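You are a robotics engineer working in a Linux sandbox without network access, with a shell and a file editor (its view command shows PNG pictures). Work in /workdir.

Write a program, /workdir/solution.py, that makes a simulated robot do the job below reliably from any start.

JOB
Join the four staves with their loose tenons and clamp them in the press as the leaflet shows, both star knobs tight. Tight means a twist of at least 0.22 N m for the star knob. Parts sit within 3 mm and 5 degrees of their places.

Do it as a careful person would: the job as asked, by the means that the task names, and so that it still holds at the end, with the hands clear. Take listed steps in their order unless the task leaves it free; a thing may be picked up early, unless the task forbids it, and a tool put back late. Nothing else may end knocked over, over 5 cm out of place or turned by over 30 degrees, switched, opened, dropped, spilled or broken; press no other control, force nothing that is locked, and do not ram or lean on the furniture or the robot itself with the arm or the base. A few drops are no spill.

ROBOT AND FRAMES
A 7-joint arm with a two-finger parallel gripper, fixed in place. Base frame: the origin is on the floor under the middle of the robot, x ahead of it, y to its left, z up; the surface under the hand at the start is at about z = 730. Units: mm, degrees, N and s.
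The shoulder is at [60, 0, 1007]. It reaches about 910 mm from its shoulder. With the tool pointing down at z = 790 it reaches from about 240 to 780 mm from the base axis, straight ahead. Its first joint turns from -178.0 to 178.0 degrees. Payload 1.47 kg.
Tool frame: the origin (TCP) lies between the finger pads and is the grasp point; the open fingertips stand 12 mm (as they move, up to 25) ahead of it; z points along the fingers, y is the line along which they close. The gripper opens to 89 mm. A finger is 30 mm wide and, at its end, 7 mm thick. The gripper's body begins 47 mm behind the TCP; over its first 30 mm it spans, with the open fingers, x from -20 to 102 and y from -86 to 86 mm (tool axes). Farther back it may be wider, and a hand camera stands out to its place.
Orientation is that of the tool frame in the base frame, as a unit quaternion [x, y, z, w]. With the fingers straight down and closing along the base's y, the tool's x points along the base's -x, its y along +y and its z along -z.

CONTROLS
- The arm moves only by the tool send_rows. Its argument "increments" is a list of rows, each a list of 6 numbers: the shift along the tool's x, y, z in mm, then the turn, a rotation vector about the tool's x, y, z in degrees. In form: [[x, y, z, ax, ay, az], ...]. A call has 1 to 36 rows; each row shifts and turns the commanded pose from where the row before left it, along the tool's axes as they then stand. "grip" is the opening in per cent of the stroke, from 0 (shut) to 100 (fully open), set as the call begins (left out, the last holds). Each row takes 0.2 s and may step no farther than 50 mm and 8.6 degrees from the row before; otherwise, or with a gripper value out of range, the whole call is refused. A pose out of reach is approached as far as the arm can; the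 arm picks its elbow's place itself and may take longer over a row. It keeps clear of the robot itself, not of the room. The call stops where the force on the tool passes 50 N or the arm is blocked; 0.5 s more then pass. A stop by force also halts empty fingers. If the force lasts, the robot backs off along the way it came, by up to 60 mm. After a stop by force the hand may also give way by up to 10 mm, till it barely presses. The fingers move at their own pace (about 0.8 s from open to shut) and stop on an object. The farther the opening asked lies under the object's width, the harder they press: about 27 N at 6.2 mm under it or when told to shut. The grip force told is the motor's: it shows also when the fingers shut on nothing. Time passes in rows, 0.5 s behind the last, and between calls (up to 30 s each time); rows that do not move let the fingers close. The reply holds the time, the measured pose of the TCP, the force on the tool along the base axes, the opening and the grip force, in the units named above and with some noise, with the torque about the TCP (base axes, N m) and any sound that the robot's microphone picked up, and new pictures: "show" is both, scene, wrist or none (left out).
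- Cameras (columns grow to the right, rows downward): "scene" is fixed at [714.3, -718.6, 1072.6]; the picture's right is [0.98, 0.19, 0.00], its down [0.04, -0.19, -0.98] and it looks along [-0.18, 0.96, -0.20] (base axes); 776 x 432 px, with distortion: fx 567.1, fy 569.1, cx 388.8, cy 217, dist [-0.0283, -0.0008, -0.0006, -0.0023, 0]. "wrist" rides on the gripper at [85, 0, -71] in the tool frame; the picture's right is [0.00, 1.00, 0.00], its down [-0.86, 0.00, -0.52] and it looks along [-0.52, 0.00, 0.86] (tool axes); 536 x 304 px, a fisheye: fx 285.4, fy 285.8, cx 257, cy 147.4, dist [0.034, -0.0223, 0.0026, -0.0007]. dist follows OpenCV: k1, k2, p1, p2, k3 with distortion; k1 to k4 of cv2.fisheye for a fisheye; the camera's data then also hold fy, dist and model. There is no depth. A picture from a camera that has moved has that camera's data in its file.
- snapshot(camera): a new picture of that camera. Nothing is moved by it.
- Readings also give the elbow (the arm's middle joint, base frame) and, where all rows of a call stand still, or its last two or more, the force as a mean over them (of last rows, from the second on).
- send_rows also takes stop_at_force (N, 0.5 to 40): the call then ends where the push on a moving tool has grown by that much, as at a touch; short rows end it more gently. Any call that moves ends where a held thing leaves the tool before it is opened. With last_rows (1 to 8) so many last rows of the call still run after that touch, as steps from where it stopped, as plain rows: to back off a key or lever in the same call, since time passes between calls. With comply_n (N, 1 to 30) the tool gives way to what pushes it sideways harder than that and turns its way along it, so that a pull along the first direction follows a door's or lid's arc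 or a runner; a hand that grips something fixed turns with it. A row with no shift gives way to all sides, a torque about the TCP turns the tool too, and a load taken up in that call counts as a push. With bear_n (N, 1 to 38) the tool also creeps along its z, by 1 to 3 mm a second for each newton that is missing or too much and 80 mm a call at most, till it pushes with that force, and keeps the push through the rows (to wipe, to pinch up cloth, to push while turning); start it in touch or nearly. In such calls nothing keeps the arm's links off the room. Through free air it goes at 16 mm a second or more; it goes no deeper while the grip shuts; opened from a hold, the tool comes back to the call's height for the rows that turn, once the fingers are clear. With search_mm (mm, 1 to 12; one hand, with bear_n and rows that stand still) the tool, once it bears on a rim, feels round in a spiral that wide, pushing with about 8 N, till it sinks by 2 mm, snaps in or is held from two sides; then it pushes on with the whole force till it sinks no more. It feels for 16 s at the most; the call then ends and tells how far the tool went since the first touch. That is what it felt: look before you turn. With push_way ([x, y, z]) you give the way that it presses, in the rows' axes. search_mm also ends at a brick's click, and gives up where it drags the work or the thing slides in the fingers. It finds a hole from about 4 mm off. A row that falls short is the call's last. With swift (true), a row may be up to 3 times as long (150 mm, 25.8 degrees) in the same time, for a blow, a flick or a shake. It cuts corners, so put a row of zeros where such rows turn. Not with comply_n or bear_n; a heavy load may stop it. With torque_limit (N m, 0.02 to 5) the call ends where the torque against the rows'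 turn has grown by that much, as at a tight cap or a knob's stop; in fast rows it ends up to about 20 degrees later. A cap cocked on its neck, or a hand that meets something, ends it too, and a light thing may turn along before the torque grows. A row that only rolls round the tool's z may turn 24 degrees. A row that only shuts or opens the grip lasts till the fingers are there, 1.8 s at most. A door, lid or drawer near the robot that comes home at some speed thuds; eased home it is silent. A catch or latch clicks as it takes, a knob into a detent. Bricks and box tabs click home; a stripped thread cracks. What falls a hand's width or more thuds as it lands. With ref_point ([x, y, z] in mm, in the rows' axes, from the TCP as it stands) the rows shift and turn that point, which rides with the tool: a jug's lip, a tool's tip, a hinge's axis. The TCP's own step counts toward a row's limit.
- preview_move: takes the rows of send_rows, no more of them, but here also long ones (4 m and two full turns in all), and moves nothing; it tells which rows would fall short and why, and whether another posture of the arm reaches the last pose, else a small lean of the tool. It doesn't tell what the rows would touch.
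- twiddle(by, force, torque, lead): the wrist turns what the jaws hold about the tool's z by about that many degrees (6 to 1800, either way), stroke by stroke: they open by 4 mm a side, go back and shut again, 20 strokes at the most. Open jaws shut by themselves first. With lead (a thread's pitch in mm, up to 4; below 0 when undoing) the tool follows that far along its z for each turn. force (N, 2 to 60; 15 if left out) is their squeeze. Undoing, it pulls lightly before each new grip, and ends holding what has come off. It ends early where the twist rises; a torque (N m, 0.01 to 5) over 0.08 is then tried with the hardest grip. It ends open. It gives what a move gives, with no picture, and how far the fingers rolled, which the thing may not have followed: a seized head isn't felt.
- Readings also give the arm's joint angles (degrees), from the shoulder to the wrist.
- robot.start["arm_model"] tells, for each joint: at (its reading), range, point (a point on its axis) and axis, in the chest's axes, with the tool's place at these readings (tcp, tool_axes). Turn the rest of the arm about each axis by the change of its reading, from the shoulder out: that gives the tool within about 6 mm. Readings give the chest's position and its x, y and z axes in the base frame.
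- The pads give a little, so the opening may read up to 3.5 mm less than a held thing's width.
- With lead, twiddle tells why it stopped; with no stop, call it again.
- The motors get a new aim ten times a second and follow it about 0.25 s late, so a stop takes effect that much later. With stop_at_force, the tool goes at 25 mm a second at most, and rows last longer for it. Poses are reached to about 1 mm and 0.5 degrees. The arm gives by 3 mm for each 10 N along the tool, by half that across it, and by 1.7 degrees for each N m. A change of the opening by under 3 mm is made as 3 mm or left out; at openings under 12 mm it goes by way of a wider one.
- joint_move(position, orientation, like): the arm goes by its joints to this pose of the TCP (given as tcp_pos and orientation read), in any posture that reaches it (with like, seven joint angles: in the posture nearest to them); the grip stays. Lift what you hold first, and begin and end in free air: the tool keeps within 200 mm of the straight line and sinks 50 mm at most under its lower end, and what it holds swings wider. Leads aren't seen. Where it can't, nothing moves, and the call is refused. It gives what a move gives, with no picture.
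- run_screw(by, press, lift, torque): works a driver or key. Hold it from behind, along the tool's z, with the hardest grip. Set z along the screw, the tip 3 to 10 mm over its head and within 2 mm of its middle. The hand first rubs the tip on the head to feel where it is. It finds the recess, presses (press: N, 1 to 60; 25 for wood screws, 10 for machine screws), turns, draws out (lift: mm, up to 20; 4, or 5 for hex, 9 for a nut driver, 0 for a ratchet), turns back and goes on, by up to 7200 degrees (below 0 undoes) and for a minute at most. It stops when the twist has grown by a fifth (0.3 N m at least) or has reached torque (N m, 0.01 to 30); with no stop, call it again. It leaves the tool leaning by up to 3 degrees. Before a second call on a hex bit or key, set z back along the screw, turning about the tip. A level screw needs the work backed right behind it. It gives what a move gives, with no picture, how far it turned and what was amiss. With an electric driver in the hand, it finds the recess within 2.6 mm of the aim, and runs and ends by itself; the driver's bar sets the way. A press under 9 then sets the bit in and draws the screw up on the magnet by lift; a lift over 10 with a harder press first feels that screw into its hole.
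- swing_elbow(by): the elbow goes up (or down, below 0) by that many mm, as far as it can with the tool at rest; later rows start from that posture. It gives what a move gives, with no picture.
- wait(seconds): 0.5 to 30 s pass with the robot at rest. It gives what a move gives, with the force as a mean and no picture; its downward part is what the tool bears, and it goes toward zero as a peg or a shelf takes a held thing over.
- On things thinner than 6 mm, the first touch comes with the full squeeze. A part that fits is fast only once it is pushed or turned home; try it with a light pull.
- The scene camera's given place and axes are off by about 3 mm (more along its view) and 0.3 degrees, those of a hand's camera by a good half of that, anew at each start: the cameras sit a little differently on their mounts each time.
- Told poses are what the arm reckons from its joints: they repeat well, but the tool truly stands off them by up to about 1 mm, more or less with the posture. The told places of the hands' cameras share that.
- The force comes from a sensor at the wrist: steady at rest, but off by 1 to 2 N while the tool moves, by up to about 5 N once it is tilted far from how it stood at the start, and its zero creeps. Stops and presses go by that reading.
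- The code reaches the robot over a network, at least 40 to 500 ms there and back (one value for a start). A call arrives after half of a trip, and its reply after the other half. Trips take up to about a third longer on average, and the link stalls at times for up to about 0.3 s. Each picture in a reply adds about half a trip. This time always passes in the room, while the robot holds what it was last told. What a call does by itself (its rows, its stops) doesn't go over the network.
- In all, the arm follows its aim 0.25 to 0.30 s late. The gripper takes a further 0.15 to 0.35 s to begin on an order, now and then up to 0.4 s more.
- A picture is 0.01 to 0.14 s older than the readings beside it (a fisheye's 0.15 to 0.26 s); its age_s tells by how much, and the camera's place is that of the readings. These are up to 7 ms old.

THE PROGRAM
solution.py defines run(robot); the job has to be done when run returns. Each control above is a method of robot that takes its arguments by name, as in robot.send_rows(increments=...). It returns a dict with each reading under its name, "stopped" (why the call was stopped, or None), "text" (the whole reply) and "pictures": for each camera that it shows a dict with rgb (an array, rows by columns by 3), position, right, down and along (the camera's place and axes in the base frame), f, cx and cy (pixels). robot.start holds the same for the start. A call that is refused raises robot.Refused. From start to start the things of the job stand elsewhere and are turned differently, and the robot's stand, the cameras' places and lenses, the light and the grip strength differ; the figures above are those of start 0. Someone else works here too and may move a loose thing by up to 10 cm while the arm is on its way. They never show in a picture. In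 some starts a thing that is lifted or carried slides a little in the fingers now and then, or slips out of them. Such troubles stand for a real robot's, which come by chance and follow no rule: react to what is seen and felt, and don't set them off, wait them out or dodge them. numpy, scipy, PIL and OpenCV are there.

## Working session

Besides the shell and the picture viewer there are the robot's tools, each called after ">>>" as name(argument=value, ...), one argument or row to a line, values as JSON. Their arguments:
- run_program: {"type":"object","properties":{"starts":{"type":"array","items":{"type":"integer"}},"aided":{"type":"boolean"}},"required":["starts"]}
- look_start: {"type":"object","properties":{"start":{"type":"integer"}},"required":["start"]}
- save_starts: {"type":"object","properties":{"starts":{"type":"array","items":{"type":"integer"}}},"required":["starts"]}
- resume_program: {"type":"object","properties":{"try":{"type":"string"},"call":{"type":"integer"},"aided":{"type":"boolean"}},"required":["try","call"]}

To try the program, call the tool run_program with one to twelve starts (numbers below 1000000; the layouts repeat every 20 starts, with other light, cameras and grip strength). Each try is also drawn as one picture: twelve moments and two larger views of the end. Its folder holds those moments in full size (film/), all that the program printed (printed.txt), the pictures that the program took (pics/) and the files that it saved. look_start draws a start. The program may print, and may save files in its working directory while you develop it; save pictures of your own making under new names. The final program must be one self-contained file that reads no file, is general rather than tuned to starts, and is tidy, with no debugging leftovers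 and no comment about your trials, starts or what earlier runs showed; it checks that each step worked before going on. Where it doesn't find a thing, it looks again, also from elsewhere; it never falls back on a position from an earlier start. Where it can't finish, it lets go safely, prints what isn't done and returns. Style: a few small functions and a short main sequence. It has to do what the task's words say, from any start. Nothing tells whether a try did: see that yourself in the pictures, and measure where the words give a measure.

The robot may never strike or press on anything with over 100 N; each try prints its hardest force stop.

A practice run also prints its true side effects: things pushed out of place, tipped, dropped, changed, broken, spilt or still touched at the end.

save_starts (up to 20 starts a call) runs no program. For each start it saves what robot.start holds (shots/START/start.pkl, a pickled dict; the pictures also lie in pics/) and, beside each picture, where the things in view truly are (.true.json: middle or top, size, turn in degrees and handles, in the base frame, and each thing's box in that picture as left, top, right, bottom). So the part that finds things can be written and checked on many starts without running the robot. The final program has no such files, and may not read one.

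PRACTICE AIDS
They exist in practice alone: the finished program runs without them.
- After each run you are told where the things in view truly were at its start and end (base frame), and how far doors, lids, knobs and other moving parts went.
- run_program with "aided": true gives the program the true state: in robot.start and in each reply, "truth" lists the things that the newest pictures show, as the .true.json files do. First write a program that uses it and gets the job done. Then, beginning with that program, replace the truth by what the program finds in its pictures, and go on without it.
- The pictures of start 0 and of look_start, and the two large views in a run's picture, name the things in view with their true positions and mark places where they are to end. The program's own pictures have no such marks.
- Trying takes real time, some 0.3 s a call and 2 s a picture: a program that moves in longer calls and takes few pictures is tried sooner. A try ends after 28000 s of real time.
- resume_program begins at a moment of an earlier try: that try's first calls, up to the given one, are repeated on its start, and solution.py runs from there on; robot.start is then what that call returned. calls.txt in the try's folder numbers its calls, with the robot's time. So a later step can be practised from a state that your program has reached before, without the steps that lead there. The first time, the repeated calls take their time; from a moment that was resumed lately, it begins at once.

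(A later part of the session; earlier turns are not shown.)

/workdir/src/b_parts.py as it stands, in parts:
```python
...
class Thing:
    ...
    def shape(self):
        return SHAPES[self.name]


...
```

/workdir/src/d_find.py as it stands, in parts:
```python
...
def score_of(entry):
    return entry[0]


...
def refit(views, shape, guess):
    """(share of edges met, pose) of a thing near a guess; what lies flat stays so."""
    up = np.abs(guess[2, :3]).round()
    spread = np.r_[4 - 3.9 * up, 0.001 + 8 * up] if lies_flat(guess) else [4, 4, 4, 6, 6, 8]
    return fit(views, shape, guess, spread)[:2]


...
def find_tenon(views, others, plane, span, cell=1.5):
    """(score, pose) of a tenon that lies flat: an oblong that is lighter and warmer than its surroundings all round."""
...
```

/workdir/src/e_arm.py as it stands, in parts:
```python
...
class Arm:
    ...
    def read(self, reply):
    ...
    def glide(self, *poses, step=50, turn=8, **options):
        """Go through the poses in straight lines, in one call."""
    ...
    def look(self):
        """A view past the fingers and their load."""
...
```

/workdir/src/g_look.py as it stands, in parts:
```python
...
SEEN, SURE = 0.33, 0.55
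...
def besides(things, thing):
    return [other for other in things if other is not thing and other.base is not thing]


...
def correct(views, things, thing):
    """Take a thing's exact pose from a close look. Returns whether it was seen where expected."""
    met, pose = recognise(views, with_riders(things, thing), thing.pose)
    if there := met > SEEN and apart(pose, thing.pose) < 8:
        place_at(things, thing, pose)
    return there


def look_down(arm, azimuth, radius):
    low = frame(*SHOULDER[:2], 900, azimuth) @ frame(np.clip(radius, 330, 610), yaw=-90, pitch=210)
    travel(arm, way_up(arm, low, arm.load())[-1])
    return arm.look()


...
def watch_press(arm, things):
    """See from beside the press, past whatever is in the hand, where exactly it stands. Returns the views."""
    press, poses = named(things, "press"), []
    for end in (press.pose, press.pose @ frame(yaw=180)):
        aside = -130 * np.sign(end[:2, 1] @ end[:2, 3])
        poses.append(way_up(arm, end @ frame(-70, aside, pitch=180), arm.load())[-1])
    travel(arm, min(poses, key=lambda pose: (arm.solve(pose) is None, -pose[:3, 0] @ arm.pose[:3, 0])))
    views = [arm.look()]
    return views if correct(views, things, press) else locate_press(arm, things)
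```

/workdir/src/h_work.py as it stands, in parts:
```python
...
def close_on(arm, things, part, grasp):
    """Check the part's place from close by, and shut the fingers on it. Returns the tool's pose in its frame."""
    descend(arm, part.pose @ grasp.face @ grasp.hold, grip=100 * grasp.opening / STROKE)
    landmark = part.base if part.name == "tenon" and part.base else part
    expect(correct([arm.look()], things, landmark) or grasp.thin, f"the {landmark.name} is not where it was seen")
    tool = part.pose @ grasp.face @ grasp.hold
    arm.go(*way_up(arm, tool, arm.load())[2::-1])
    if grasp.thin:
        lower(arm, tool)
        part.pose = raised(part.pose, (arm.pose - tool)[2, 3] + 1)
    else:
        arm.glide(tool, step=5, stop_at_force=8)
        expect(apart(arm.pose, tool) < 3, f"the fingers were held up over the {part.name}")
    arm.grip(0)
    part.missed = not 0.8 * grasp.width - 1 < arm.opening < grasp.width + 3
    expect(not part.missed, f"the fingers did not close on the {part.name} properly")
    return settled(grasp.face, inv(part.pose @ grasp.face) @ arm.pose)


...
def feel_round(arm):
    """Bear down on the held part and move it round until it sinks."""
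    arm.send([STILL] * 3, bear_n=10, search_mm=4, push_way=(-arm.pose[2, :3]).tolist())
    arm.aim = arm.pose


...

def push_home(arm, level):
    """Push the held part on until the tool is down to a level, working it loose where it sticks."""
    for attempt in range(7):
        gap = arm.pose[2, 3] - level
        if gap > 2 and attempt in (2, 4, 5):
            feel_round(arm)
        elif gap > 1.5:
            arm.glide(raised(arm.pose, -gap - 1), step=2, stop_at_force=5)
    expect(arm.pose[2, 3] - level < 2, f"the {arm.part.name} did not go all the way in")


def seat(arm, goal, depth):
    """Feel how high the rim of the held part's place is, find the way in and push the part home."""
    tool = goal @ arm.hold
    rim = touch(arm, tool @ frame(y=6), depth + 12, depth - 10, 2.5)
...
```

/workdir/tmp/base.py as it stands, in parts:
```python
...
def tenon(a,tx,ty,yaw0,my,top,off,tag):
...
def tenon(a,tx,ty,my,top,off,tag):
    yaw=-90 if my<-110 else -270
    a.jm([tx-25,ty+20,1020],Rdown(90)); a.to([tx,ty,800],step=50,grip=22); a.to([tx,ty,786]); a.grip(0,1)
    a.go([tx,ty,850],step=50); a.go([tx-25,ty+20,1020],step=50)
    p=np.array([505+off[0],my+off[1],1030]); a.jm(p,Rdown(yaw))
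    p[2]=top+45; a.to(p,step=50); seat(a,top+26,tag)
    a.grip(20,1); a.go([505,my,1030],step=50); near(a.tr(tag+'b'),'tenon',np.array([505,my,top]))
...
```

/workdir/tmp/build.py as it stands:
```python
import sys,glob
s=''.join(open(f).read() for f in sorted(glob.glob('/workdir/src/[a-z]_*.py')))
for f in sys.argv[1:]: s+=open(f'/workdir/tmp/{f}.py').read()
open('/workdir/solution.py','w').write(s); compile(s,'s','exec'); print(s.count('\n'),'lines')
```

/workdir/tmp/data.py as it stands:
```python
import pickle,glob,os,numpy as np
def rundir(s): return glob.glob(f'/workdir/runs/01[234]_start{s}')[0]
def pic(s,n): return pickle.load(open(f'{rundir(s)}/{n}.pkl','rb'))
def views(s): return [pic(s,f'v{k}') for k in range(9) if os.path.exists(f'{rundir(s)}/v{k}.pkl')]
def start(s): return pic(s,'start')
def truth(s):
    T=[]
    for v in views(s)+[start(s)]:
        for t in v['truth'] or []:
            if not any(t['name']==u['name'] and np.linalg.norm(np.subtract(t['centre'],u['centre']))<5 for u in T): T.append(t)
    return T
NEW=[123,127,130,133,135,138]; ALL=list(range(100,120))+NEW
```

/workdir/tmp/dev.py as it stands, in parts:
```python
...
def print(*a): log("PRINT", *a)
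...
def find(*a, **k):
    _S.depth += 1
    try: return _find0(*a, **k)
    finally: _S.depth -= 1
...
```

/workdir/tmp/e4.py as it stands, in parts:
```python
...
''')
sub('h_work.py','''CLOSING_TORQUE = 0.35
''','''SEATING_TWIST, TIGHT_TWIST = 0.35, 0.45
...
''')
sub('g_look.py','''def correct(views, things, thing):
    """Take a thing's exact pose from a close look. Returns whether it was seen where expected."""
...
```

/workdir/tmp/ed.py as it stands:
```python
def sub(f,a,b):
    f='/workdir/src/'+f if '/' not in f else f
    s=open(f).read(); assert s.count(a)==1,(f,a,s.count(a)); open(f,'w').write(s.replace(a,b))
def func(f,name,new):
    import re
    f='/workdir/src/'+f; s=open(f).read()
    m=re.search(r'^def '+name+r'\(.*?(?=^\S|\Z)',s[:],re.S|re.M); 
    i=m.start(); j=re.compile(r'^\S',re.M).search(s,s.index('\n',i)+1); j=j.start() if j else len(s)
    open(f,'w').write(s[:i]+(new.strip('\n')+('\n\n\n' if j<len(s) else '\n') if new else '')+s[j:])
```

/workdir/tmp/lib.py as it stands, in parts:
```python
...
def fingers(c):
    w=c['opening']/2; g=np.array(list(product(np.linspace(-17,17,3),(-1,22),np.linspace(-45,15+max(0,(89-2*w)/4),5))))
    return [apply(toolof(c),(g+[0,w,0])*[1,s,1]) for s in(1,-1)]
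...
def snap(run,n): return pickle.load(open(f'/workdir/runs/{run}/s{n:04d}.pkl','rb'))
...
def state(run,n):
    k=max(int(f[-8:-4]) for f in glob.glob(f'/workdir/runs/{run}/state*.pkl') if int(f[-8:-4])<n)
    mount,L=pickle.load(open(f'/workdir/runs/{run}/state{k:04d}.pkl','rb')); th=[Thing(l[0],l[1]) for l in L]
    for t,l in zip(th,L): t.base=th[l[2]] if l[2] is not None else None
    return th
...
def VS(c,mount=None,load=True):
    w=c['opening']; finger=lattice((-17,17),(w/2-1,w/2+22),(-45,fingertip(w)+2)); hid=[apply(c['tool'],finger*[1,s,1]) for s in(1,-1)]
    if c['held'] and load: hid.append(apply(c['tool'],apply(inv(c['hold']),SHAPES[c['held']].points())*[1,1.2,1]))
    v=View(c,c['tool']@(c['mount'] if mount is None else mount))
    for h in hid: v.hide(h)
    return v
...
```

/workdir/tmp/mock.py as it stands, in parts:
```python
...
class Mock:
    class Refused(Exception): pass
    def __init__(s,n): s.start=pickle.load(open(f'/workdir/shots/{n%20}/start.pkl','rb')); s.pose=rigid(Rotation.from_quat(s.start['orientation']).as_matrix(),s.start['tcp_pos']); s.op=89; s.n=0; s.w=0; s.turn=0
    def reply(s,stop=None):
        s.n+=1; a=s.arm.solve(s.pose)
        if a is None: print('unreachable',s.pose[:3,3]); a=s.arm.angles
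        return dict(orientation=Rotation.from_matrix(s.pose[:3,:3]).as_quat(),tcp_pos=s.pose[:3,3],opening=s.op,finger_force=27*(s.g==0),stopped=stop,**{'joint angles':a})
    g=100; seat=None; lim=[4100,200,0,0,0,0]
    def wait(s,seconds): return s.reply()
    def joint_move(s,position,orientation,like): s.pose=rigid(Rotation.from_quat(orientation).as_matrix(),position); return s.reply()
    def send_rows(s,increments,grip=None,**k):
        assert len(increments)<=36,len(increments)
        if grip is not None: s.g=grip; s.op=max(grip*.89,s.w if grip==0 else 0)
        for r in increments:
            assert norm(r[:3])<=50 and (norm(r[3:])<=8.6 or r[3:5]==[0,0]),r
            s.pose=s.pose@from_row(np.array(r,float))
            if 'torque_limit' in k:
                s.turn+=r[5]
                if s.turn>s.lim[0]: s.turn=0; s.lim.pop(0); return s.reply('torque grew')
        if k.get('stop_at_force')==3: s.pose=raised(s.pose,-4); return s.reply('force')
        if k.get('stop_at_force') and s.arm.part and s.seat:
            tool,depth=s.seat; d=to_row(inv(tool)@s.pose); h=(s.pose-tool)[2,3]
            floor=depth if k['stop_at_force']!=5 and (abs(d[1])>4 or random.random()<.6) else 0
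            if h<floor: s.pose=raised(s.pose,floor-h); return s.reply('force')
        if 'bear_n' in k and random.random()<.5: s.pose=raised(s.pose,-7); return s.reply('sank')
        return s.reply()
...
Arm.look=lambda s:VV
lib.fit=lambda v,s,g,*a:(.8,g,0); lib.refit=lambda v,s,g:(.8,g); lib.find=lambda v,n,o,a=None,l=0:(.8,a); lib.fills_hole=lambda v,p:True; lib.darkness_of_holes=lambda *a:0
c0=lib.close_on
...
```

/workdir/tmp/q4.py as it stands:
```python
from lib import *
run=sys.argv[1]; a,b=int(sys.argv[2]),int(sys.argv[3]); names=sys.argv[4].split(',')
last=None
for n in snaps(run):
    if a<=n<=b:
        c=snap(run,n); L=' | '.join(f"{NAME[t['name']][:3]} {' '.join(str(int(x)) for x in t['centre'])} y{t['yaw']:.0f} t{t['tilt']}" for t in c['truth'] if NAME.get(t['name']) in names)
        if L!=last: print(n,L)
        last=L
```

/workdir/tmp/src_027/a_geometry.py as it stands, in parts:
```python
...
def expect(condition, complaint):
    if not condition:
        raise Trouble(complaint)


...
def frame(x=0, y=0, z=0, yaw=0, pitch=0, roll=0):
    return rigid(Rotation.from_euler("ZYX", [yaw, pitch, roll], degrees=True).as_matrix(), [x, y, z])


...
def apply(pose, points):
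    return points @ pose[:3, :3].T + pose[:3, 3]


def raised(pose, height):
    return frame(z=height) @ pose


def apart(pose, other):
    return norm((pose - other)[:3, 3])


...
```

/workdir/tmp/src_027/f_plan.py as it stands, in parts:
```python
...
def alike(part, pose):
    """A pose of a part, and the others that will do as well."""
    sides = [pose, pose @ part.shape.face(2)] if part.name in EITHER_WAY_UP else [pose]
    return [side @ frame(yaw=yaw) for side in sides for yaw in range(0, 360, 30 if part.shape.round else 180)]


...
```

```bash
cd /workdir; sed -n 524,548p runs/027_start465/log.txt | cut -c1-230; python tmp/q4.py 027_start465 390 410 tenon,beech,cherry 2>&1 | head -30
```

```text
  392 send5  t706 [455.7, 40.2, 983.5] e[ 0.4 -0.3 -0.6] F[-0.2, -0.3, -1.3] M[0.06, -0.01, 0.01] op18.0 J3 -0.9 J7 -83.7 
  393 wait  t708 [456.0, 40.6, 984.3] e[0.7 0.1 0.2] F[-0.2, -0.1, -1.3] M[0.03, -0.01, 0.02] op18.0 J3 -0.8 J7 -83.6  mean force: [-0.29, -0.14, -1.26]
  394 snap beech T[456.0, 41.0, 962.0] y-90.0 t0 d(local)[ 0.2 -0.1 -0.3]
refit: press met 0.67 [455.3  41.1 783.1] y-89.8 t0.0 moved [-0. -0. -0. -0.] T[455.0, 40.0, 854.0] y-90.0 t0 d(local)[ 1.1 -0.3 91.9] (0.0s)
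> seat beech tool goal [455.3  40.5 924.1] @call 394
  395 send16  t712 [462.2, 41.1, 951.0] e[ 0.9  0.6 -0.1] F[-0.6, -0.4, -1.0] M[0.07, -0.07, 0.02] op18.0 J3 -0.9 J7 -83.6 
  396 send16 {'stop_at_force': 2.5} t715 [462.4, 40.2, 938.3] e[ 1.1 -0.3  9.2] F[-0.5, -0.3, 0.2] M[0.09, -0.03, 0.02] op18.0 J3 -1.1 J7 -83.8 stopped in row 11: the force on the tool changed by as much as was asked; the commande
touch: 14.2 off [-0.4  1.1  0.2] (0.0s)
  397 send6  t717 [454.7, 40.6, 943.1] e[-0.6  0.1 -0.2] F[-0.3, -0.3, -1.2] M[0.06, -0.01, 0.01] op18.0 J3 -1.0 J7 -84.0 
  398 send10 {'stop_at_force': 2.5} t720 [454.5, 40.5, 931.8] e[-0.8 -0.   0.5] F[-0.7, -0.2, -1.0] M[0.05, -0.06, -0.01] op18.0 J3 -1.0 J7 -84.0 
touch: 7.7 off [-0.  -0.8 -0.2] (0.0s)
  399 send6 {'stop_at_force': 5} t721 [454.6, 40.7, 928.5] e[0.1 0.2 6.2] F[-0.3, -0.1, 0.5] M[-0.14, -0.06, 0.02] op18.0 J3 -0.8 J7 -83.7 stopped in row 5: the force on the tool changed by as much as was asked; the commanded pose
  400 send5 {'stop_at_force': 5} t723 [455.0, 40.7, 928.4] e[0.4 0.  6.1] F[-0.5, -0.2, 0.6] M[-0.09, -0.01, 0.0] op18.0 J3 -0.9 J7 -83.7 stopped in row 4: the force on the tool changed by as much as was asked; the commanded pose 
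  401 send3 {'bear_n': 10, 'search_mm': 4} t740 [455.9, 41.5, 927.7] e[ 0.9  0.8 -0.7] F[-1.3, -0.4, 7.4] M[0.06, 0.06, 0.2] op18.0 J3 -1.0 J7 -83.6  mean force: [-0.79, -0.92, 6.76] the tool went since the first touch: [0.4, 0.9,
  402 send4 {'stop_at_force': 5} t742 [455.1, 41.4, 927.5] e[-0.8 -0.1  5.2] F[0.2, -0.1, 0.8] M[0.05, -0.07, 0.01] op18.0 J3 -1.0 J7 -83.4 stopped in row 3: the force on the tool changed by as much as was asked; the commanded pos
  403 send3 {'bear_n': 10, 'search_mm': 4} t759 [453.3, 43.1, 926.8] e[-1.8  1.7 -0.7] F[0.5, -0.4, 6.4] M[0.08, -0.15, 0.18] op18.0 J3 -0.9 J7 -83.0  mean force: [-0.48, -1.0, 6.71] the tool went since the first touch: [-1.8, 1.5
  404 send3 {'bear_n': 10, 'search_mm': 4} t776 [452.0, 42.7, 926.1] e[-1.3 -0.4 -0.7] F[1.2, 2.2, 7.4] M[0.08, -0.19, 0.41] op18.0 J3 -0.7 J7 -79.4  mean force: [-0.19, -2.04, 6.85] the tool went since the first touch: [-1.3, -0.
  405 send3 {'stop_at_force': 5} t777 [453.0, 42.3, 926.0] e[ 1.  -0.4  3.7] F[-0.1, -0.2, 0.6] M[0.01, -0.08, 0.13] op18.0 J3 -0.8 J7 -79.8 stopped in row 3: the force on the tool changed by as much as was asked; the commanded po
PRINT the beech did not go all the way in
  406 send8  t780 [452.6, 42.4, 1066.2] e[-0.4  0.1  0. ] F[-0.4, -0.4, -1.0] M[0.06, -0.04, 0.01] op18.0 J3 -0.9 J7 -79.6 
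> set_aside  @call 406
  407 join  t782 [336.7, 375.5, 1066.7] e[ 5.8 -5.4  0.7] F[-1.1, -0.1, -0.2] M[0.04, -0.12, 0.0] op0.0 J3 6.1 J7 -7.3 the held thing left the tool; the commanded pose is now the measured one heard: thud
PRINT the beech slipped out of the fingers
  408 send1 {'grip': 15.730337078651685} t784 [336.9, 375.2, 1066.5] e[ 0.2 -0.3 -0.2] F[-0.4, -0.3, -0.1] M[0.05, -0.05, 0.01] op14.1 J3 6.1 J7 -7.3  mean force: [-0.37, -0.31, -0.18]
> locate beech @call 408
390 ten 455 110 812 y-90 t1 | ten 454 85 846 y90 t1 | ten 455 120 882 y-89 t0 | ten 455 -30 812 y-90 t0 | che 455 41 864 y-90 t0 | ten 454 -5 846 y-90 t0 | ten 454 -40 882 y-91 t0 | bee 326 112 1044 y-90 t0
394 ten 455 110 812 y-90 t1 | ten 454 85 846 y90 t1 | ten 455 120 882 y-89 t0 | ten 455 -30 812 y-90 t0 | che 455 41 864 y-90 t0 | ten 454 -5 846 y-90 t0 | ten 454 -40 882 y-91 t0 | bee 456 41 962 y-90 t0
```

```bash
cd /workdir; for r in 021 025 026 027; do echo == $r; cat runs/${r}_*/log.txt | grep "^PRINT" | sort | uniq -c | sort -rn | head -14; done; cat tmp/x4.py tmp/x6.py
```

```text
== 021
     12 PRINT not done: tighten knob
     12 PRINT not done: assemble tenon
      8 PRINT the press is not where it was seen
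      8 PRINT a place is out of reach
      6 PRINT the fingers did not close on the knob properly
      6 PRINT not done: assemble knob
      4 PRINT not done: assemble spacer
      3 PRINT the walnut is nowhere to be seen
      3 PRINT not done: run_down knob
      2 PRINT the beech slipped out of the fingers
      2 PRINT not done: survey
      2 PRINT not done: draw_near
      2 PRINT not done: assemble walnut
      2 PRINT not done: assemble maple
== 025
     28 PRINT not done: tighten knob
     25 PRINT the fingers did not close on the tenon properly
     21 PRINT the tenon slipped out of the fingers
     14 PRINT not done: assemble knob
     11 PRINT the tenon is not where it was seen
     11 PRINT the hand cannot get at the tenon
      9 PRINT not done: assemble tenon
      7 PRINT not done: run_down knob
      7 PRINT not done: draw_near
      1 PRINT the hand was held up on its way
== 026
     32 PRINT not done: tighten knob
     15 PRINT not done: assemble knob
     14 PRINT there is no place to put the knob down
     14 PRINT not done: assemble tenon
     12 PRINT the hand cannot get at the tenon
     11 PRINT not done: assemble spacer
     10 PRINT the hand cannot get at the spacer
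      9 PRINT the tenon is not where it was seen
      8 PRINT not done: run_down knob
      7 PRINT the walnut is nowhere to be seen
      7 PRINT the tenon slipped out of the fingers
      7 PRINT the spacer slipped out of the fingers
      7 PRINT the maple is nowhere to be seen
      7 PRINT the knob slipped out of the fingers
== 027
     13 PRINT the knob is not where it was seen
      6 PRINT not done: tighten knob
      4 PRINT the tenon slipped out of the fingers
      3 PRINT the fingers did not close on the tenon properly
      3 PRINT the fingers did not close on the knob properly
      2 PRINT the fingers did not close on the spacer properly
      2 PRINT the beech slipped out of the fingers
      2 PRINT not done: assemble spacer
      2 PRINT not done: assemble knob
      1 PRINT the tenon is nowhere to be seen
      1 PRINT the knob slipped out of the fingers
      1 PRINT the hand was held up on its way
      1 PRINT the hand cannot get at the tenon
      1 PRINT the cherry slipped out of the fingers

# ---- forced drops
_rng = np.random.default_rng()
_todo = {_rng.choice(["walnut", "maple", "cherry", "beech"]), _rng.choice(["maple", "bar", "bar", "bar"]), _rng.choice(["tenon", "knob", "knob"]), "spacer", "knob"}
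_skip = {"tenon": _rng.integers(6), "spacer": _rng.integers(2), "knob": _rng.integers(2)}
_take0 = take
def take(arm, things, part, grasp):
    import sys as _sys
    if part.name not in _todo or _sys._getframe(1).f_code.co_name != "assemble": return _take0(arm, things, part, grasp)
    if _skip.get(part.name, 0) > 0:
        _skip[part.name] -= 1
        return _take0(arm, things, part, grasp)
    _todo.discard(part.name)
    arm.hold, arm.part = close_on(arm, things, part, grasp), part
    arm.glide(raised(arm.pose, 20), step=7)
    if _rng.random() < 0.6:
        h = _rng.uniform(60, 250); log("DROP lift", part.name, round(h))
        arm.go(drawn_in(arm, raised(arm.pose, h)))
    else:
        ascend(arm); part.base = None; f = _rng.uniform(0.1, 0.7); log("DROP carry", part.name, round(f, 2))
        d = (named(things, "press").pose - arm.pose)[:3, 3] * [f, f, 0]
        travel(arm, drawn_in(arm, frame(*d) @ arm.pose))
    w = arm.opening
    arm.glide(arm.pose @ from_row(np.r_[0, 0, 0, _rng.normal(0, 3 if part.shape.long else 8, 3)]))
    try: arm.glide(frame(*_rng.normal(0, 8, 2), 40) @ arm.pose, step=7, grip=min(100, 100 * (w + 14) / STROKE))
    finally: pass
    arm.grip(0)
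    raise Trouble("forced drop did not fall")

# ---- both tenons of the first pair dropped
_rng = np.random.default_rng()
_dropped = set()
_take0 = take
BOARD[3:] = []; CLAMP[:3] = []
def draw_near(arm, things): raise KeyboardInterrupt
_run1 = run
def run(robot):
    try: _run1(robot)
    except KeyboardInterrupt: log("END")
def take(arm, things, part, grasp):
    if part.name != "tenon" or part in _dropped: return _take0(arm, things, part, grasp)
    _dropped.add(part)
    arm.hold, arm.part = close_on(arm, things, part, grasp), part
    arm.glide(raised(arm.pose, 20), step=7)
    h = _rng.uniform(20, 120); log("DROP lift", part.name, round(h))
    arm.go(drawn_in(arm, raised(arm.pose, h)))
    w = arm.opening
    arm.glide(arm.pose @ from_row(np.r_[0, 0, 0, _rng.normal(0, 8, 3)]))
    arm.glide(frame(*_rng.normal(0, 8, 2), 40) @ arm.pose, step=7, grip=min(100, 100 * (w + 14) / STROKE))
    arm.grip(0)
    raise Trouble("forced drop did not fall")
```

```bash
cd /workdir/tmp; cat > g8.py <<'E'
from lib import *
import re,os
for run in sorted(os.listdir('/workdir/runs')):
    if run[:3] not in('025','026','027'): continue
    L=open(f'/workdir/runs/{run}/log.txt').read().split('\n')
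    for i,l in enumerate(L):
        m=re.match(r'refit: tenon met (\S+) \[(.*?)\] y(\S+) t(\S+) moved \[(.*?)\]',l)
        if not m or abs(float(m[4])-90)>20 or 'snap' not in L[i-1]: continue
        n=int(L[i-1].split()[0]); c=snap(run,n)
        if c['tool'][2,3]>900: continue
        P=np.array(m[2].split(),float); things=state(run,n)
        others=[x for x in things if x.name!='tenon' or x.base]
        plane=things[0].pose@frame(0,90,-4); plane[:2,3]=P[:2]
        s,p=find_tenon([VS(c)],others,plane,(150,150))
        mid=apply(p,np.array([0,0,-15]))
        ts=[t for t in c['truth'] if t['name']=='loose tenon']; d=min([norm(mid-t['centre']) for t in ts]+[999]); d0=min([norm(P-t['centre']) for t in ts]+[999])
        print(run[-3:],n,'refit',m[1],'true' if d0<22 else 'FALSE',f'find {s:.2f} from guess {norm(mid-P):.0f} from truth {d:.1f} z{P[2]:.0f}')
E
python g8.py
```

```text
420 133 refit 0.59 true find 0.94 from guess 15 from truth 1.9 z743
420 157 refit 0.82 true find 0.89 from guess 15 from truth 0.5 z743
420 180 refit 0.83 true find 0.88 from guess 15 from truth 1.1 z743
420 203 refit 0.74 true find 0.95 from guess 15 from truth 1.1 z743
420 325 refit 0.47 FALSE find 0.28 from guess 12 from truth 157.4 z785
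420 347 refit 0.14 FALSE find 0.30 from guess 62 from truth 167.0 z785
420 364 refit 0.17 FALSE find 0.33 from guess 66 from truth 140.8 z785
420 375 refit 0.28 true find 0.68 from guess 15 from truth 2.2 z760
420 403 refit 0.18 FALSE find 0.26 from guess 60 from truth 146.0 z785
421 135 refit 0.48 true find 0.85 from guess 15 from truth 0.7 z743
421 158 refit 0.66 true find 0.90 from guess 15 from truth 0.5 z743
426 121 refit 0.62 true find 0.90 from guess 15 from truth 1.9 z743
428 156 refit 0.70 true find 0.97 from guess 15 from truth 0.9 z744
428 174 refit 0.63 true find 0.90 from guess 14 from truth 0.7 z744
428 252 refit 0.71 true find 0.48 from guess 15 from truth 1.0 z744
428 275 refit 0.60 true find 0.91 from guess 15 from truth 0.7 z744
428 398 refit 0.59 true find 0.85 from guess 15 from truth 0.7 z734
428 421 refit 0.72 true find 0.78 from guess 15 from truth 0.9 z744
428 445 refit 0.59 true find 0.34 from guess 15 from truth 1.2 z744
428 469 refit 0.68 true find 0.82 from guess 15 from truth 0.6 z744
428 492 refit 0.67 true find 0.92 from guess 15 from truth 0.8 z744
431 135 refit 0.77 true find 0.96 from guess 15 from truth 0.9 z743
431 159 refit 0.62 true find 0.96 from guess 15 from truth 1.1 z743
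431 240 refit 0.65 true find 0.88 from guess 15 from truth 2.6 z743
431 263 refit 0.71 true find 0.96 from guess 15 from truth 0.3 z743
436 115 refit 0.73 true find 0.91 from guess 15 from truth 0.6 z743
436 197 refit 0.31 true find 0.74 from guess 12 from truth 1.5 z760
436 208 refit 0.33 true find 0.75 from guess 15 from truth 3.5 z760
436 219 refit 0.36 true find 0.76 from guess 15 from truth 3.7 z760
436 246 refit 0.28 true find 0.77 from guess 15 from truth 1.0 z760
436 257 refit 0.29 true find 0.77 from guess 16 from truth 0.9 z760
436 269 refit 0.30 true find 0.79 from guess 16 from truth 0.7 z760
439 120 refit 0.61 true find 0.92 from guess 15 from truth 2.6 z743
439 143 refit 0.69 true find 0.85 from guess 15 from truth 1.5 z743
439 161 refit 0.72 true find 0.95 from guess 15 from truth 0.7 z743
439 184 refit 0.77 true find 0.71 from guess 15 from truth 0.9 z743
439 202 refit 0.55 true find 0.88 from guess 15 from truth 1.5 z743
439 226 refit 0.68 true find 0.86 from guess 15 from truth 1.8 z743
439 383 refit 0.61 true find 0.94 from guess 15 from truth 3.9 z743
439 399 refit 0.51 true find 0.93 from guess 15 from truth 2.7 z743
439 422 refit 0.72 true find 0.86 from guess 15 from truth 0.6 z743
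443 235 refit 0.68 true find 0.91 from guess 15 from truth 2.1 z744
443 373 refit 0.49 true find 0.92 from guess 15 from truth 1.6 z744
443 396 refit 0.71 true find 0.91 from guess 15 from truth 1.9 z744
443 420 refit 0.76 true find 0.91 from guess 15 from truth 2.0 z744
443 445 refit 0.75 true find 0.90 from guess 15 from truth 2.3 z744
443 468 refit 0.76 true find 0.91 from guess 15 from truth 1.7 z744
445 398 refit 0.32 true find 0.64 from guess 17 from truth 6.0 z733
445 409 refit 0.29 true find 0.69 from guess 19 from truth 6.6 z733
445 420 refit 0.29 true find 0.64 from guess 18 from truth 6.7 z733
445 431 refit 0.31 true find 0.59 from guess 21 from truth 7.1 z733
445 442 refit 0.29 true find 0.65 from guess 20 from truth 6.9 z733
445 453 refit 0.19 true find 0.71 from guess 18 from truth 6.6 z733
445 464 refit 0.29 true find 0.66 from guess 20 from truth 7.1 z733
458 172 refit 0.38 true find 0.76 from guess 15 from truth 1.2 z759
458 196 refit 0.78 true find 0.83 from guess 15 from truth 2.1 z742
458 340 refit 0.25 true find 0.76 from guess 15 from truth 2.0 z759
458 351 refit 0.33 true find 0.75 from guess 17 from truth 2.9 z759
468 574 refit 0.28 FALSE find 0.39 from guess 18 from truth 137.4 z782
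468 692 refit 0.25 FALSE find 0.59 from guess 39 from truth 269.5 z782
468 782 refit 0.14 FALSE find 0.38 from guess 3 from truth 219.8 z744
468 869 refit 0.25 FALSE find 0.36 from guess 57 from truth 135.7 z744
468 955 refit 0.45 FALSE find 0.30 from guess 68 from truth 150.7 z766
468 1163 refit 0.27 FALSE find 0.37 from guess 23 from truth 239.4 z744
468 1352 refit 0.17 FALSE find 0.33 from guess 15 from truth 219.1 z744
```

```bash
cd /workdir; sed -n 398,403p runs/027_start465/calls.txt | cut -c1-200
cat > solution.py <<'E'
import numpy as np
def run(robot):
    def show(tag, o): print(tag, o["tcp_pos"], o["ft_force"], o["moment"], (o["stopped"] or "")[:20])
    def truth():
        o = robot.snapshot(camera="scene")
        print([(t["name"][:5], t["centre"], t["tilt"]) for t in o["truth"] if t["name"][:5] in ("beech", "cherr", "loose")])
    show("start", robot.start); truth()
    for force in (12, 20, 30):
        o = robot.send_rows(increments=[[0, 0, 2, 0, 0, 0]] * 9 + [[0] * 6], stop_at_force=force)
        show(force, o); truth()
E
```

```text
398 719.6 s send_rows
399 721.3 s send_rows
400 722.8 s send_rows
401 740.2 s send_rows
402 741.5 s send_rows
403 758.9 s send_rows
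```

>>> resume_program(
  try="027_start465",
  call=400,
  aided=true,
)

```text
start 465: the program ran to its end; ended at 731 s after 7 calls; force stops 0; side effects: press beech is still touched; picture: runs/030_start465/film.png
truly, at the start (base frame, mm): walnut stave middle [552.0, 370.0, 761.0], turned 88.0 degrees; loose tenon middle [466.0, -205.0, 760.0], turned -90.0 degrees; loose tenon middle [466.0, -255.0, 760.0], turned -90.0 degrees; maple stave middle [249.0, 371.0, 757.0], turned -83.0 degrees; loose tenon middle [466.0, -305.0, 760.0], turned -90.0 degrees; loose tenon middle [514.0, -205.0, 760.0], turned -90.0 degrees; cherry stave middle [423.0, 408.0, 758.0], turned -78.0 degrees; loose tenon middle [514.0, -255.0, 760.0], turned -90.0 degrees; loose tenon middle [514.0, -305.0, 760.0], turned -90.0 degrees; beech stave middle [365.0, 345.0, 759.0], turned -90.0 degrees; clamp bar middle [293.0, -8.0, 751.0], turned 102.0 degrees; nylon spacer middle [417.0, -279.0, 745.0], turned -161.0 degrees; nylon spacer middle [676.0, -286.0, 735.0], turned -124.0 degrees; star knob middle [322.0, -361.0, 752.0], turned -67.0 degrees; star knob middle [268.0, -219.0, 752.0], turned 117.0 degrees; panel press middle [455.0, 40.0, 854.0], turned -90.0 degrees
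truly, at the end (base frame, mm): walnut stave middle [456.0, 41.0, 792.0], turned -90.0 degrees; maple stave middle [457.0, 40.0, 830.0], turned -90.0 degrees; cherry stave middle [460.0, 41.0, 865.0], turned -90.0 degrees; beech stave middle [461.0, 41.0, 902.0], turned -89.0 degrees; clamp bar middle [293.0, -8.0, 751.0], turned 102.0 degrees; nylon spacer middle [417.0, -279.0, 745.0], turned -161.0 degrees; nylon spacer middle [676.0, -286.0, 735.0], turned -124.0 degrees; star knob middle [322.0, -361.0, 752.0], turned -67.0 degrees; star knob middle [268.0, -219.0, 752.0], turned 117.0 degrees; panel press middle [455.0, 40.0, 854.0], turned -90.0 degrees; striped board parts board middle [405.0, 40.0, 735.0], turned -90.0 degrees; striped board leaflet middle [694.0, 263.0, 863.0], turned -89.0 degrees; tenon block middle [490.0, -255.0, 749.0], turned -90.0 degrees
start [455.1, 40.8, 928.5] [-0.5, -0.2, 0.6] [-0.09, -0.01, 0.0] stopped in row 4: th
[('loose', [455.0, 110.0, 812.0], 1), ('loose', [454.0, 85.0, 846.0], 0), ('loose', [454.0, 121.0, 882.0], 2), ('cherr', [455.0, 40.0, 864.0], 0), ('loose', [454.0, -5.0, 846.0], 0), ('loose', [455.0, -39.0, 882.0], 2), ('beech', [455.0, 41.0, 902.0], 0)]
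12 [455.2, 40.6, 928.3] [-0.5, 0.0, 0.4] [-0.08, -0.05, -0.01] stopped in row 6: th
[('loose', [455.0, 110.0, 812.0], 1), ('loose', [454.0, 85.0, 846.0], 0), ('loose', [454.0, 121.0, 882.0], 2), ('cherr', [455.0, 40.0, 864.0], 0), ('loose', [455.0, -5.0, 846.0], 0), ('loose', [455.0, -39.0, 882.0], 1), ('beech', [455.0, 41.0, 902.0], 0)]
20 [456.7, 40.5, 927.9] [-0.7, -0.3, -0.3] [0.05, 0.01, 0.0] stopped in row 8: th
[('loose', [455.0, 110.0, 812.0], 0), ('loose', [455.0, 85.0, 846.0], 1), ('loose', [456.0, 121.0, 882.0], 1), ('cherr', [456.0, 40.0, 865.0], 1), ('loose', [456.0, -5.0, 846.0], 2), ('loose', [457.0, -39.0, 882.0], 3), ('beech', [457.0, 41.0, 902.0], 1)]
30 [461.2, 40.7, 923.3] [-3.3, -0.6, 20.6] [0.02, 0.25, 0.03] 
[('loose', [457.0, 110.0, 812.0], 3), ('loose', [458.0, 85.0, 846.0], 3), ('loose', [460.0, 121.0, 882.0], 3), ('cherr', [460.0, 41.0, 865.0], 3), ('loose', [459.0, -5.0, 846.0], 4), ('loose', [462.0, -39.0, 882.0], 3), ('beech', [461.0, 41.0, 902.0], 0)]
```

```bash
cd /workdir; cat > tmp/st2.py <<'E'
import re,os,sys
n=0
for run in sorted(os.listdir('/workdir/runs')):
    if run[:3] not in sys.argv[1:]: continue
    L=open(f'/workdir/runs/{run}/log.txt').read().split('\n')
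    for i,l in enumerate(L):
        m=re.match(r'> seat (\w+) tool goal \[(.*?)\]',l)
        if not m: continue
        z=float(m[2].split()[2]); seq=[]; n+=1
        for k in L[i+1:]:
            if "'grip'" in k or k.startswith('PRINT') or k.startswith('===='): 
                if k.startswith('PRINT'): seq.append(k[6:])
                break
            h=re.search(r't\d+ \[.*?, .*?, (.*?)\]',k)
            if k.startswith('touch'): seq.append('t'+k.split()[1])
            elif 'bear_n' in k: seq.append(f'S{float(h[1])-z:.1f}')
            elif "force': 5}" in k: seq.append(f'p{float(h[1])-z:.1f}')
        s=' '.join(seq)
        if re.search(r'p\S+ p',s) or 'the' in s: print(run[-3:],m[1],s[:5],'..',s[-110:])
print(n)
E
python tmp/st2.py 021 022 025 026 027
```

```text
405 knob t-2.9 .. t-2.9 t-3.2 the knob found no way in
400 walnut t12.0 .. t12.0 t12.0 t12.0 t11.8 t11.8 t11.9 t11.8 t11.8 S5.3 p5.3 p5.3 S-1.2
409 walnut t11.7 .. t11.7 t11.8 t11.8 t11.9 t11.8 t11.8 t11.7 t11.7 S4.3 p4.3 p4.3 S3.4 p3.3 S-1.7
411 walnut t12.0 .. t12.0 t11.2 t11.5 t11.8 t11.8 t11.7 t11.7 t11.9 S3.0 p3.0 p3.0 p2.9 p2.9 p2.9 p2.9 p3.1
411 tenon t24.9 ..  t24.3 t24.0 S22.6 t23.6 t23.2 t23.7 t23.6 t23.1 t23.3 t23.0 S22.0 t24.0 t22.7 t22.7 the tenon found no way in
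411 tenon t12.5 .. 7 t17.0 t16.4 t18.8 t13.7 t19.0 S12.0 t13.3 t19.0 t19.6 t12.1 t19.4 t18.2 t18.9 S6.5 p6.4 p6.4 S6.3 p6.3 S-3.0
411 maple t23.3 ..  t20.3 t20.1 t19.7 t20.1 t19.9 t19.9 t20.3 t20.0 t20.0 t19.9 t20.0 t20.1 t20.0 t20.0 the maple found no way in
411 maple t24.3 ..  t20.5 t19.8 t19.6 t19.7 t19.9 t19.8 t20.5 t19.8 t20.0 t20.0 t19.7 t19.8 t19.8 t20.1 the maple found no way in
411 maple t24.5 ..  t20.4 t20.5 t19.7 t20.0 t19.9 t20.0 t20.4 t20.0 t20.2 t20.0 t20.3 t19.8 t20.6 t20.0 the maple found no way in
411 maple t23.9 ..  t20.2 t20.0 t20.0 t20.2 t20.5 t20.2 t20.0 t20.6 t20.5 t20.0 t19.8 t20.0 t20.6 t20.1 the maple found no way in
411 maple t24.9 ..  t20.1 t20.2 t20.0 t20.7 t19.9 t20.2 t20.7 t20.3 t20.1 t20.1 t20.1 t20.3 t19.8 t20.5 the maple found no way in
411 maple t24.0 ..  t20.0 t19.9 t20.0 t20.0 t20.0 t20.0 t19.9 t20.1 t20.2 t19.8 t19.8 t19.8 t19.9 t20.0 the maple found no way in
411 maple t24.9 ..  t20.3 t20.8 t20.7 t20.2 t20.8 t20.6 t20.2 t20.6 t20.5 t20.7 t20.4 t20.1 t20.2 t20.8 the maple found no way in
416 walnut t12.0 .. t12.0 t10.8 t9.4 t10.6 t14.1 t14.3 t12.4 t12.1 S5.2 p5.2 p5.2 S2.5 p2.5 p2.5 p2.5 p2.5
416 tenon t6.0  .. .7 t9.5 t10.7 t12.0 S5.6 t7.1 t9.8 t12.5 t10.6 t8.6 t10.2 t12.6 S5.8 t8.4 t7.4 t11.6 the tenon found no way in
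416 maple t26.8 ..  t24.1 t28.5 t24.1 t26.0 t24.5 t25.3 t28.3 t25.9 t25.3 t25.0 t25.4 t27.7 t24.2 t27.4 the maple found no way in
420 walnut t12.1 .. t12.1 t11.2 t12.5 t12.2 t12.0 t12.0 t11.8 t13.0 S5.8 p5.7 p5.7 S5.7 p5.7 S4.7 S-2.2
440 walnut t11.7 .. t11.7 t11.4 t10.1 t11.6 t11.7 t11.8 t11.7 t11.7 S5.5 p5.5 p5.4 S-0.9
443 tenon t9.9  .. t9.9 t10.0 t9.5 t9.4 t9.7 t9.5 t9.3 t9.4 t9.8 S-0.1 the tenon slipped out of the fingers
445 walnut t11.8 .. t11.8 t12.1 t11.7 t11.7 t12.4 t11.9 t11.7 t11.9 S5.5 p5.5 p5.4 S-1.0
451 walnut t11.8 .. t11.8 t11.2 t11.9 t11.9 t9.5 t12.0 t12.4 t12.2 S3.4 p3.3 p3.3 S2.2 p2.2 S0.9
452 walnut t14.5 .. t14.5 t14.6 t13.9 t14.5 t14.7 t13.7 t14.3 t14.4 S8.0 p7.9 p7.8 S0.1
452 spacer t20.1 .. t20.1 t20.2 t12.8 p-1.2 p-1.2 S-1.2 p-1.0 S-1.0 S-1.3 p-0.9 the spacer did not go all the way in
453 walnut t11.8 .. t11.8 t12.0 t12.1 t11.8 t11.9 t11.6 t11.7 t11.7 S5.6 p5.5 p5.5 S-0.9
455 walnut t12.1 .. t12.1 t11.9 t12.2 t12.1 t12.0 t11.9 t12.1 t11.8 S5.6 p5.6 p5.6 S5.8 p5.8 S-0.5
458 walnut t21.4 .. t21.4 t21.4 t20.0 t21.1 t21.4 t20.7 t20.3 t21.3 t20.9 S14.9 p14.9 p14.8 S13.9 p13.8 S7.5
465 walnut t11.9 .. t11.9 t12.7 t12.0 t12.9 t11.9 t12.0 t11.7 t11.9 S5.6 p5.6 p5.6 S-0.8
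465 beech t14.2 .. t14.2 t7.7 p4.4 p4.3 S3.6 p3.4 S2.7 S2.0 p1.9 the beech did not go all the way in
465 beech t24.4 ..  t24.1 t23.9 t24.0 t24.0 t23.8 t24.0 t24.0 t24.1 t24.0 t24.0 t23.7 t23.8 t23.7 t24.0 the beech found no way in
471 walnut t12.0 .. t12.0 t11.0 t11.8 t11.8 t11.8 t12.2 t11.8 t11.6 S3.0 p2.9 p2.9 S-1.9
523
```

```bash
cd /workdir/tmp; cat > e1.py <<'E'
from ed import *
func('h_work.py','push_home','''
def push_home(arm, level):
    """Push the held part on until the tool is down to a level, or no farther, if the part has slid in the fingers.

    Where it sticks it is worked loose, except for a stave on its tenons: that would twist the stack.
    """
    on_tenons = arm.part.name in STAVES and arm.part.shape.holes_below
    for attempt in range(2 if on_tenons else 7):
        gap = arm.pose[2, 3] - level
        if gap > 2 and attempt in (2, 4, 5):
            feel_round(arm)
        elif gap > 1.5:
            arm.glide(raised(arm.pose, -gap - 1), step=2, stop_at_force=5)
''')
sub('h_work.py','''    expect(correct([arm.look()], things, landmark) or grasp.thin, f"the {landmark.name} is not where it was seen")
''','''    views = [arm.look()]
    there = correct(views, things, landmark)
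    expect(tenon_shows(views, things, part) if grasp.thin else there, f"the {landmark.name} is not where it was seen")
''')
sub('g_look.py','''def look_down(arm''','''def tenon_shows(views, things, tenon):
    """Whether a tenon clearly lies flat at its pose, by its edges or by its colour."""
    score, pose = find(views, "tenon", besides(things, tenon), tenon.pose)
    near = min(apart(pose, same) for same in alike(tenon, tenon.pose)) < 10
    return max(score * near, score_of(refit(views, tenon.shape, tenon.pose))) > SURE


def look_down(arm''')
E
python e1.py; python - <<'E'
import re
s=open('/workdir/tmp/mock.py').read()
s=s.replace("stopped=stop,**{","stopped=stop,moment=[0,0,s.mz],**{").replace("g=100; seat=None","mz=0; g=100; seat=None")
s=s.replace("if grip is not None: s.g=grip;","if grip is not None: s.mz=0; s.g=grip;")
s=s.replace("        for r in increments:\n","        if increments[0][5]==2: s.mz+=.2\n        for r in increments:\n")
s=s.replace("lib.fills_hole=","lib.tenon_shows=lambda *a:True; lib.fills_hole=")
open('/workdir/tmp/mock.py','w').write(s)
E
python mock.py 103 | tail; python mock.py 105 90 | tail -12
```

```text
unreachable [ 463.1  -14.7 1068.4]
   maple t0 lean 0 cost 4 w18.0 0.8s
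   spacer t0 lean 10 cost 10 w24.0 1.6s
   spacer t0 lean 45 cost 11 w24.0 2.5s
458 calls [np.float64(975.5), np.float64(975.3)]
   bar t51 None 0.2s
   bar t51 None 1.4s
   bar t51 None 0.2s
   bar t51 None 1.2s
   bar t51 None 0.2s
   bar t51 None 1.2s
   bar t51 None 0.2s
   bar t51 None 1.2s
   bar t51 None 0.2s
   bar t51 lean 8 cost 55 w32.0 1.1s
the bar does not come to lie handily
779 calls [np.float64(975.5), np.float64(975.3)]
```

```bash
cd /workdir; python tmp/build.py dev; rm -rf tmp/src_031; cp -r src tmp/src_031
```

```text
1412 lines
```

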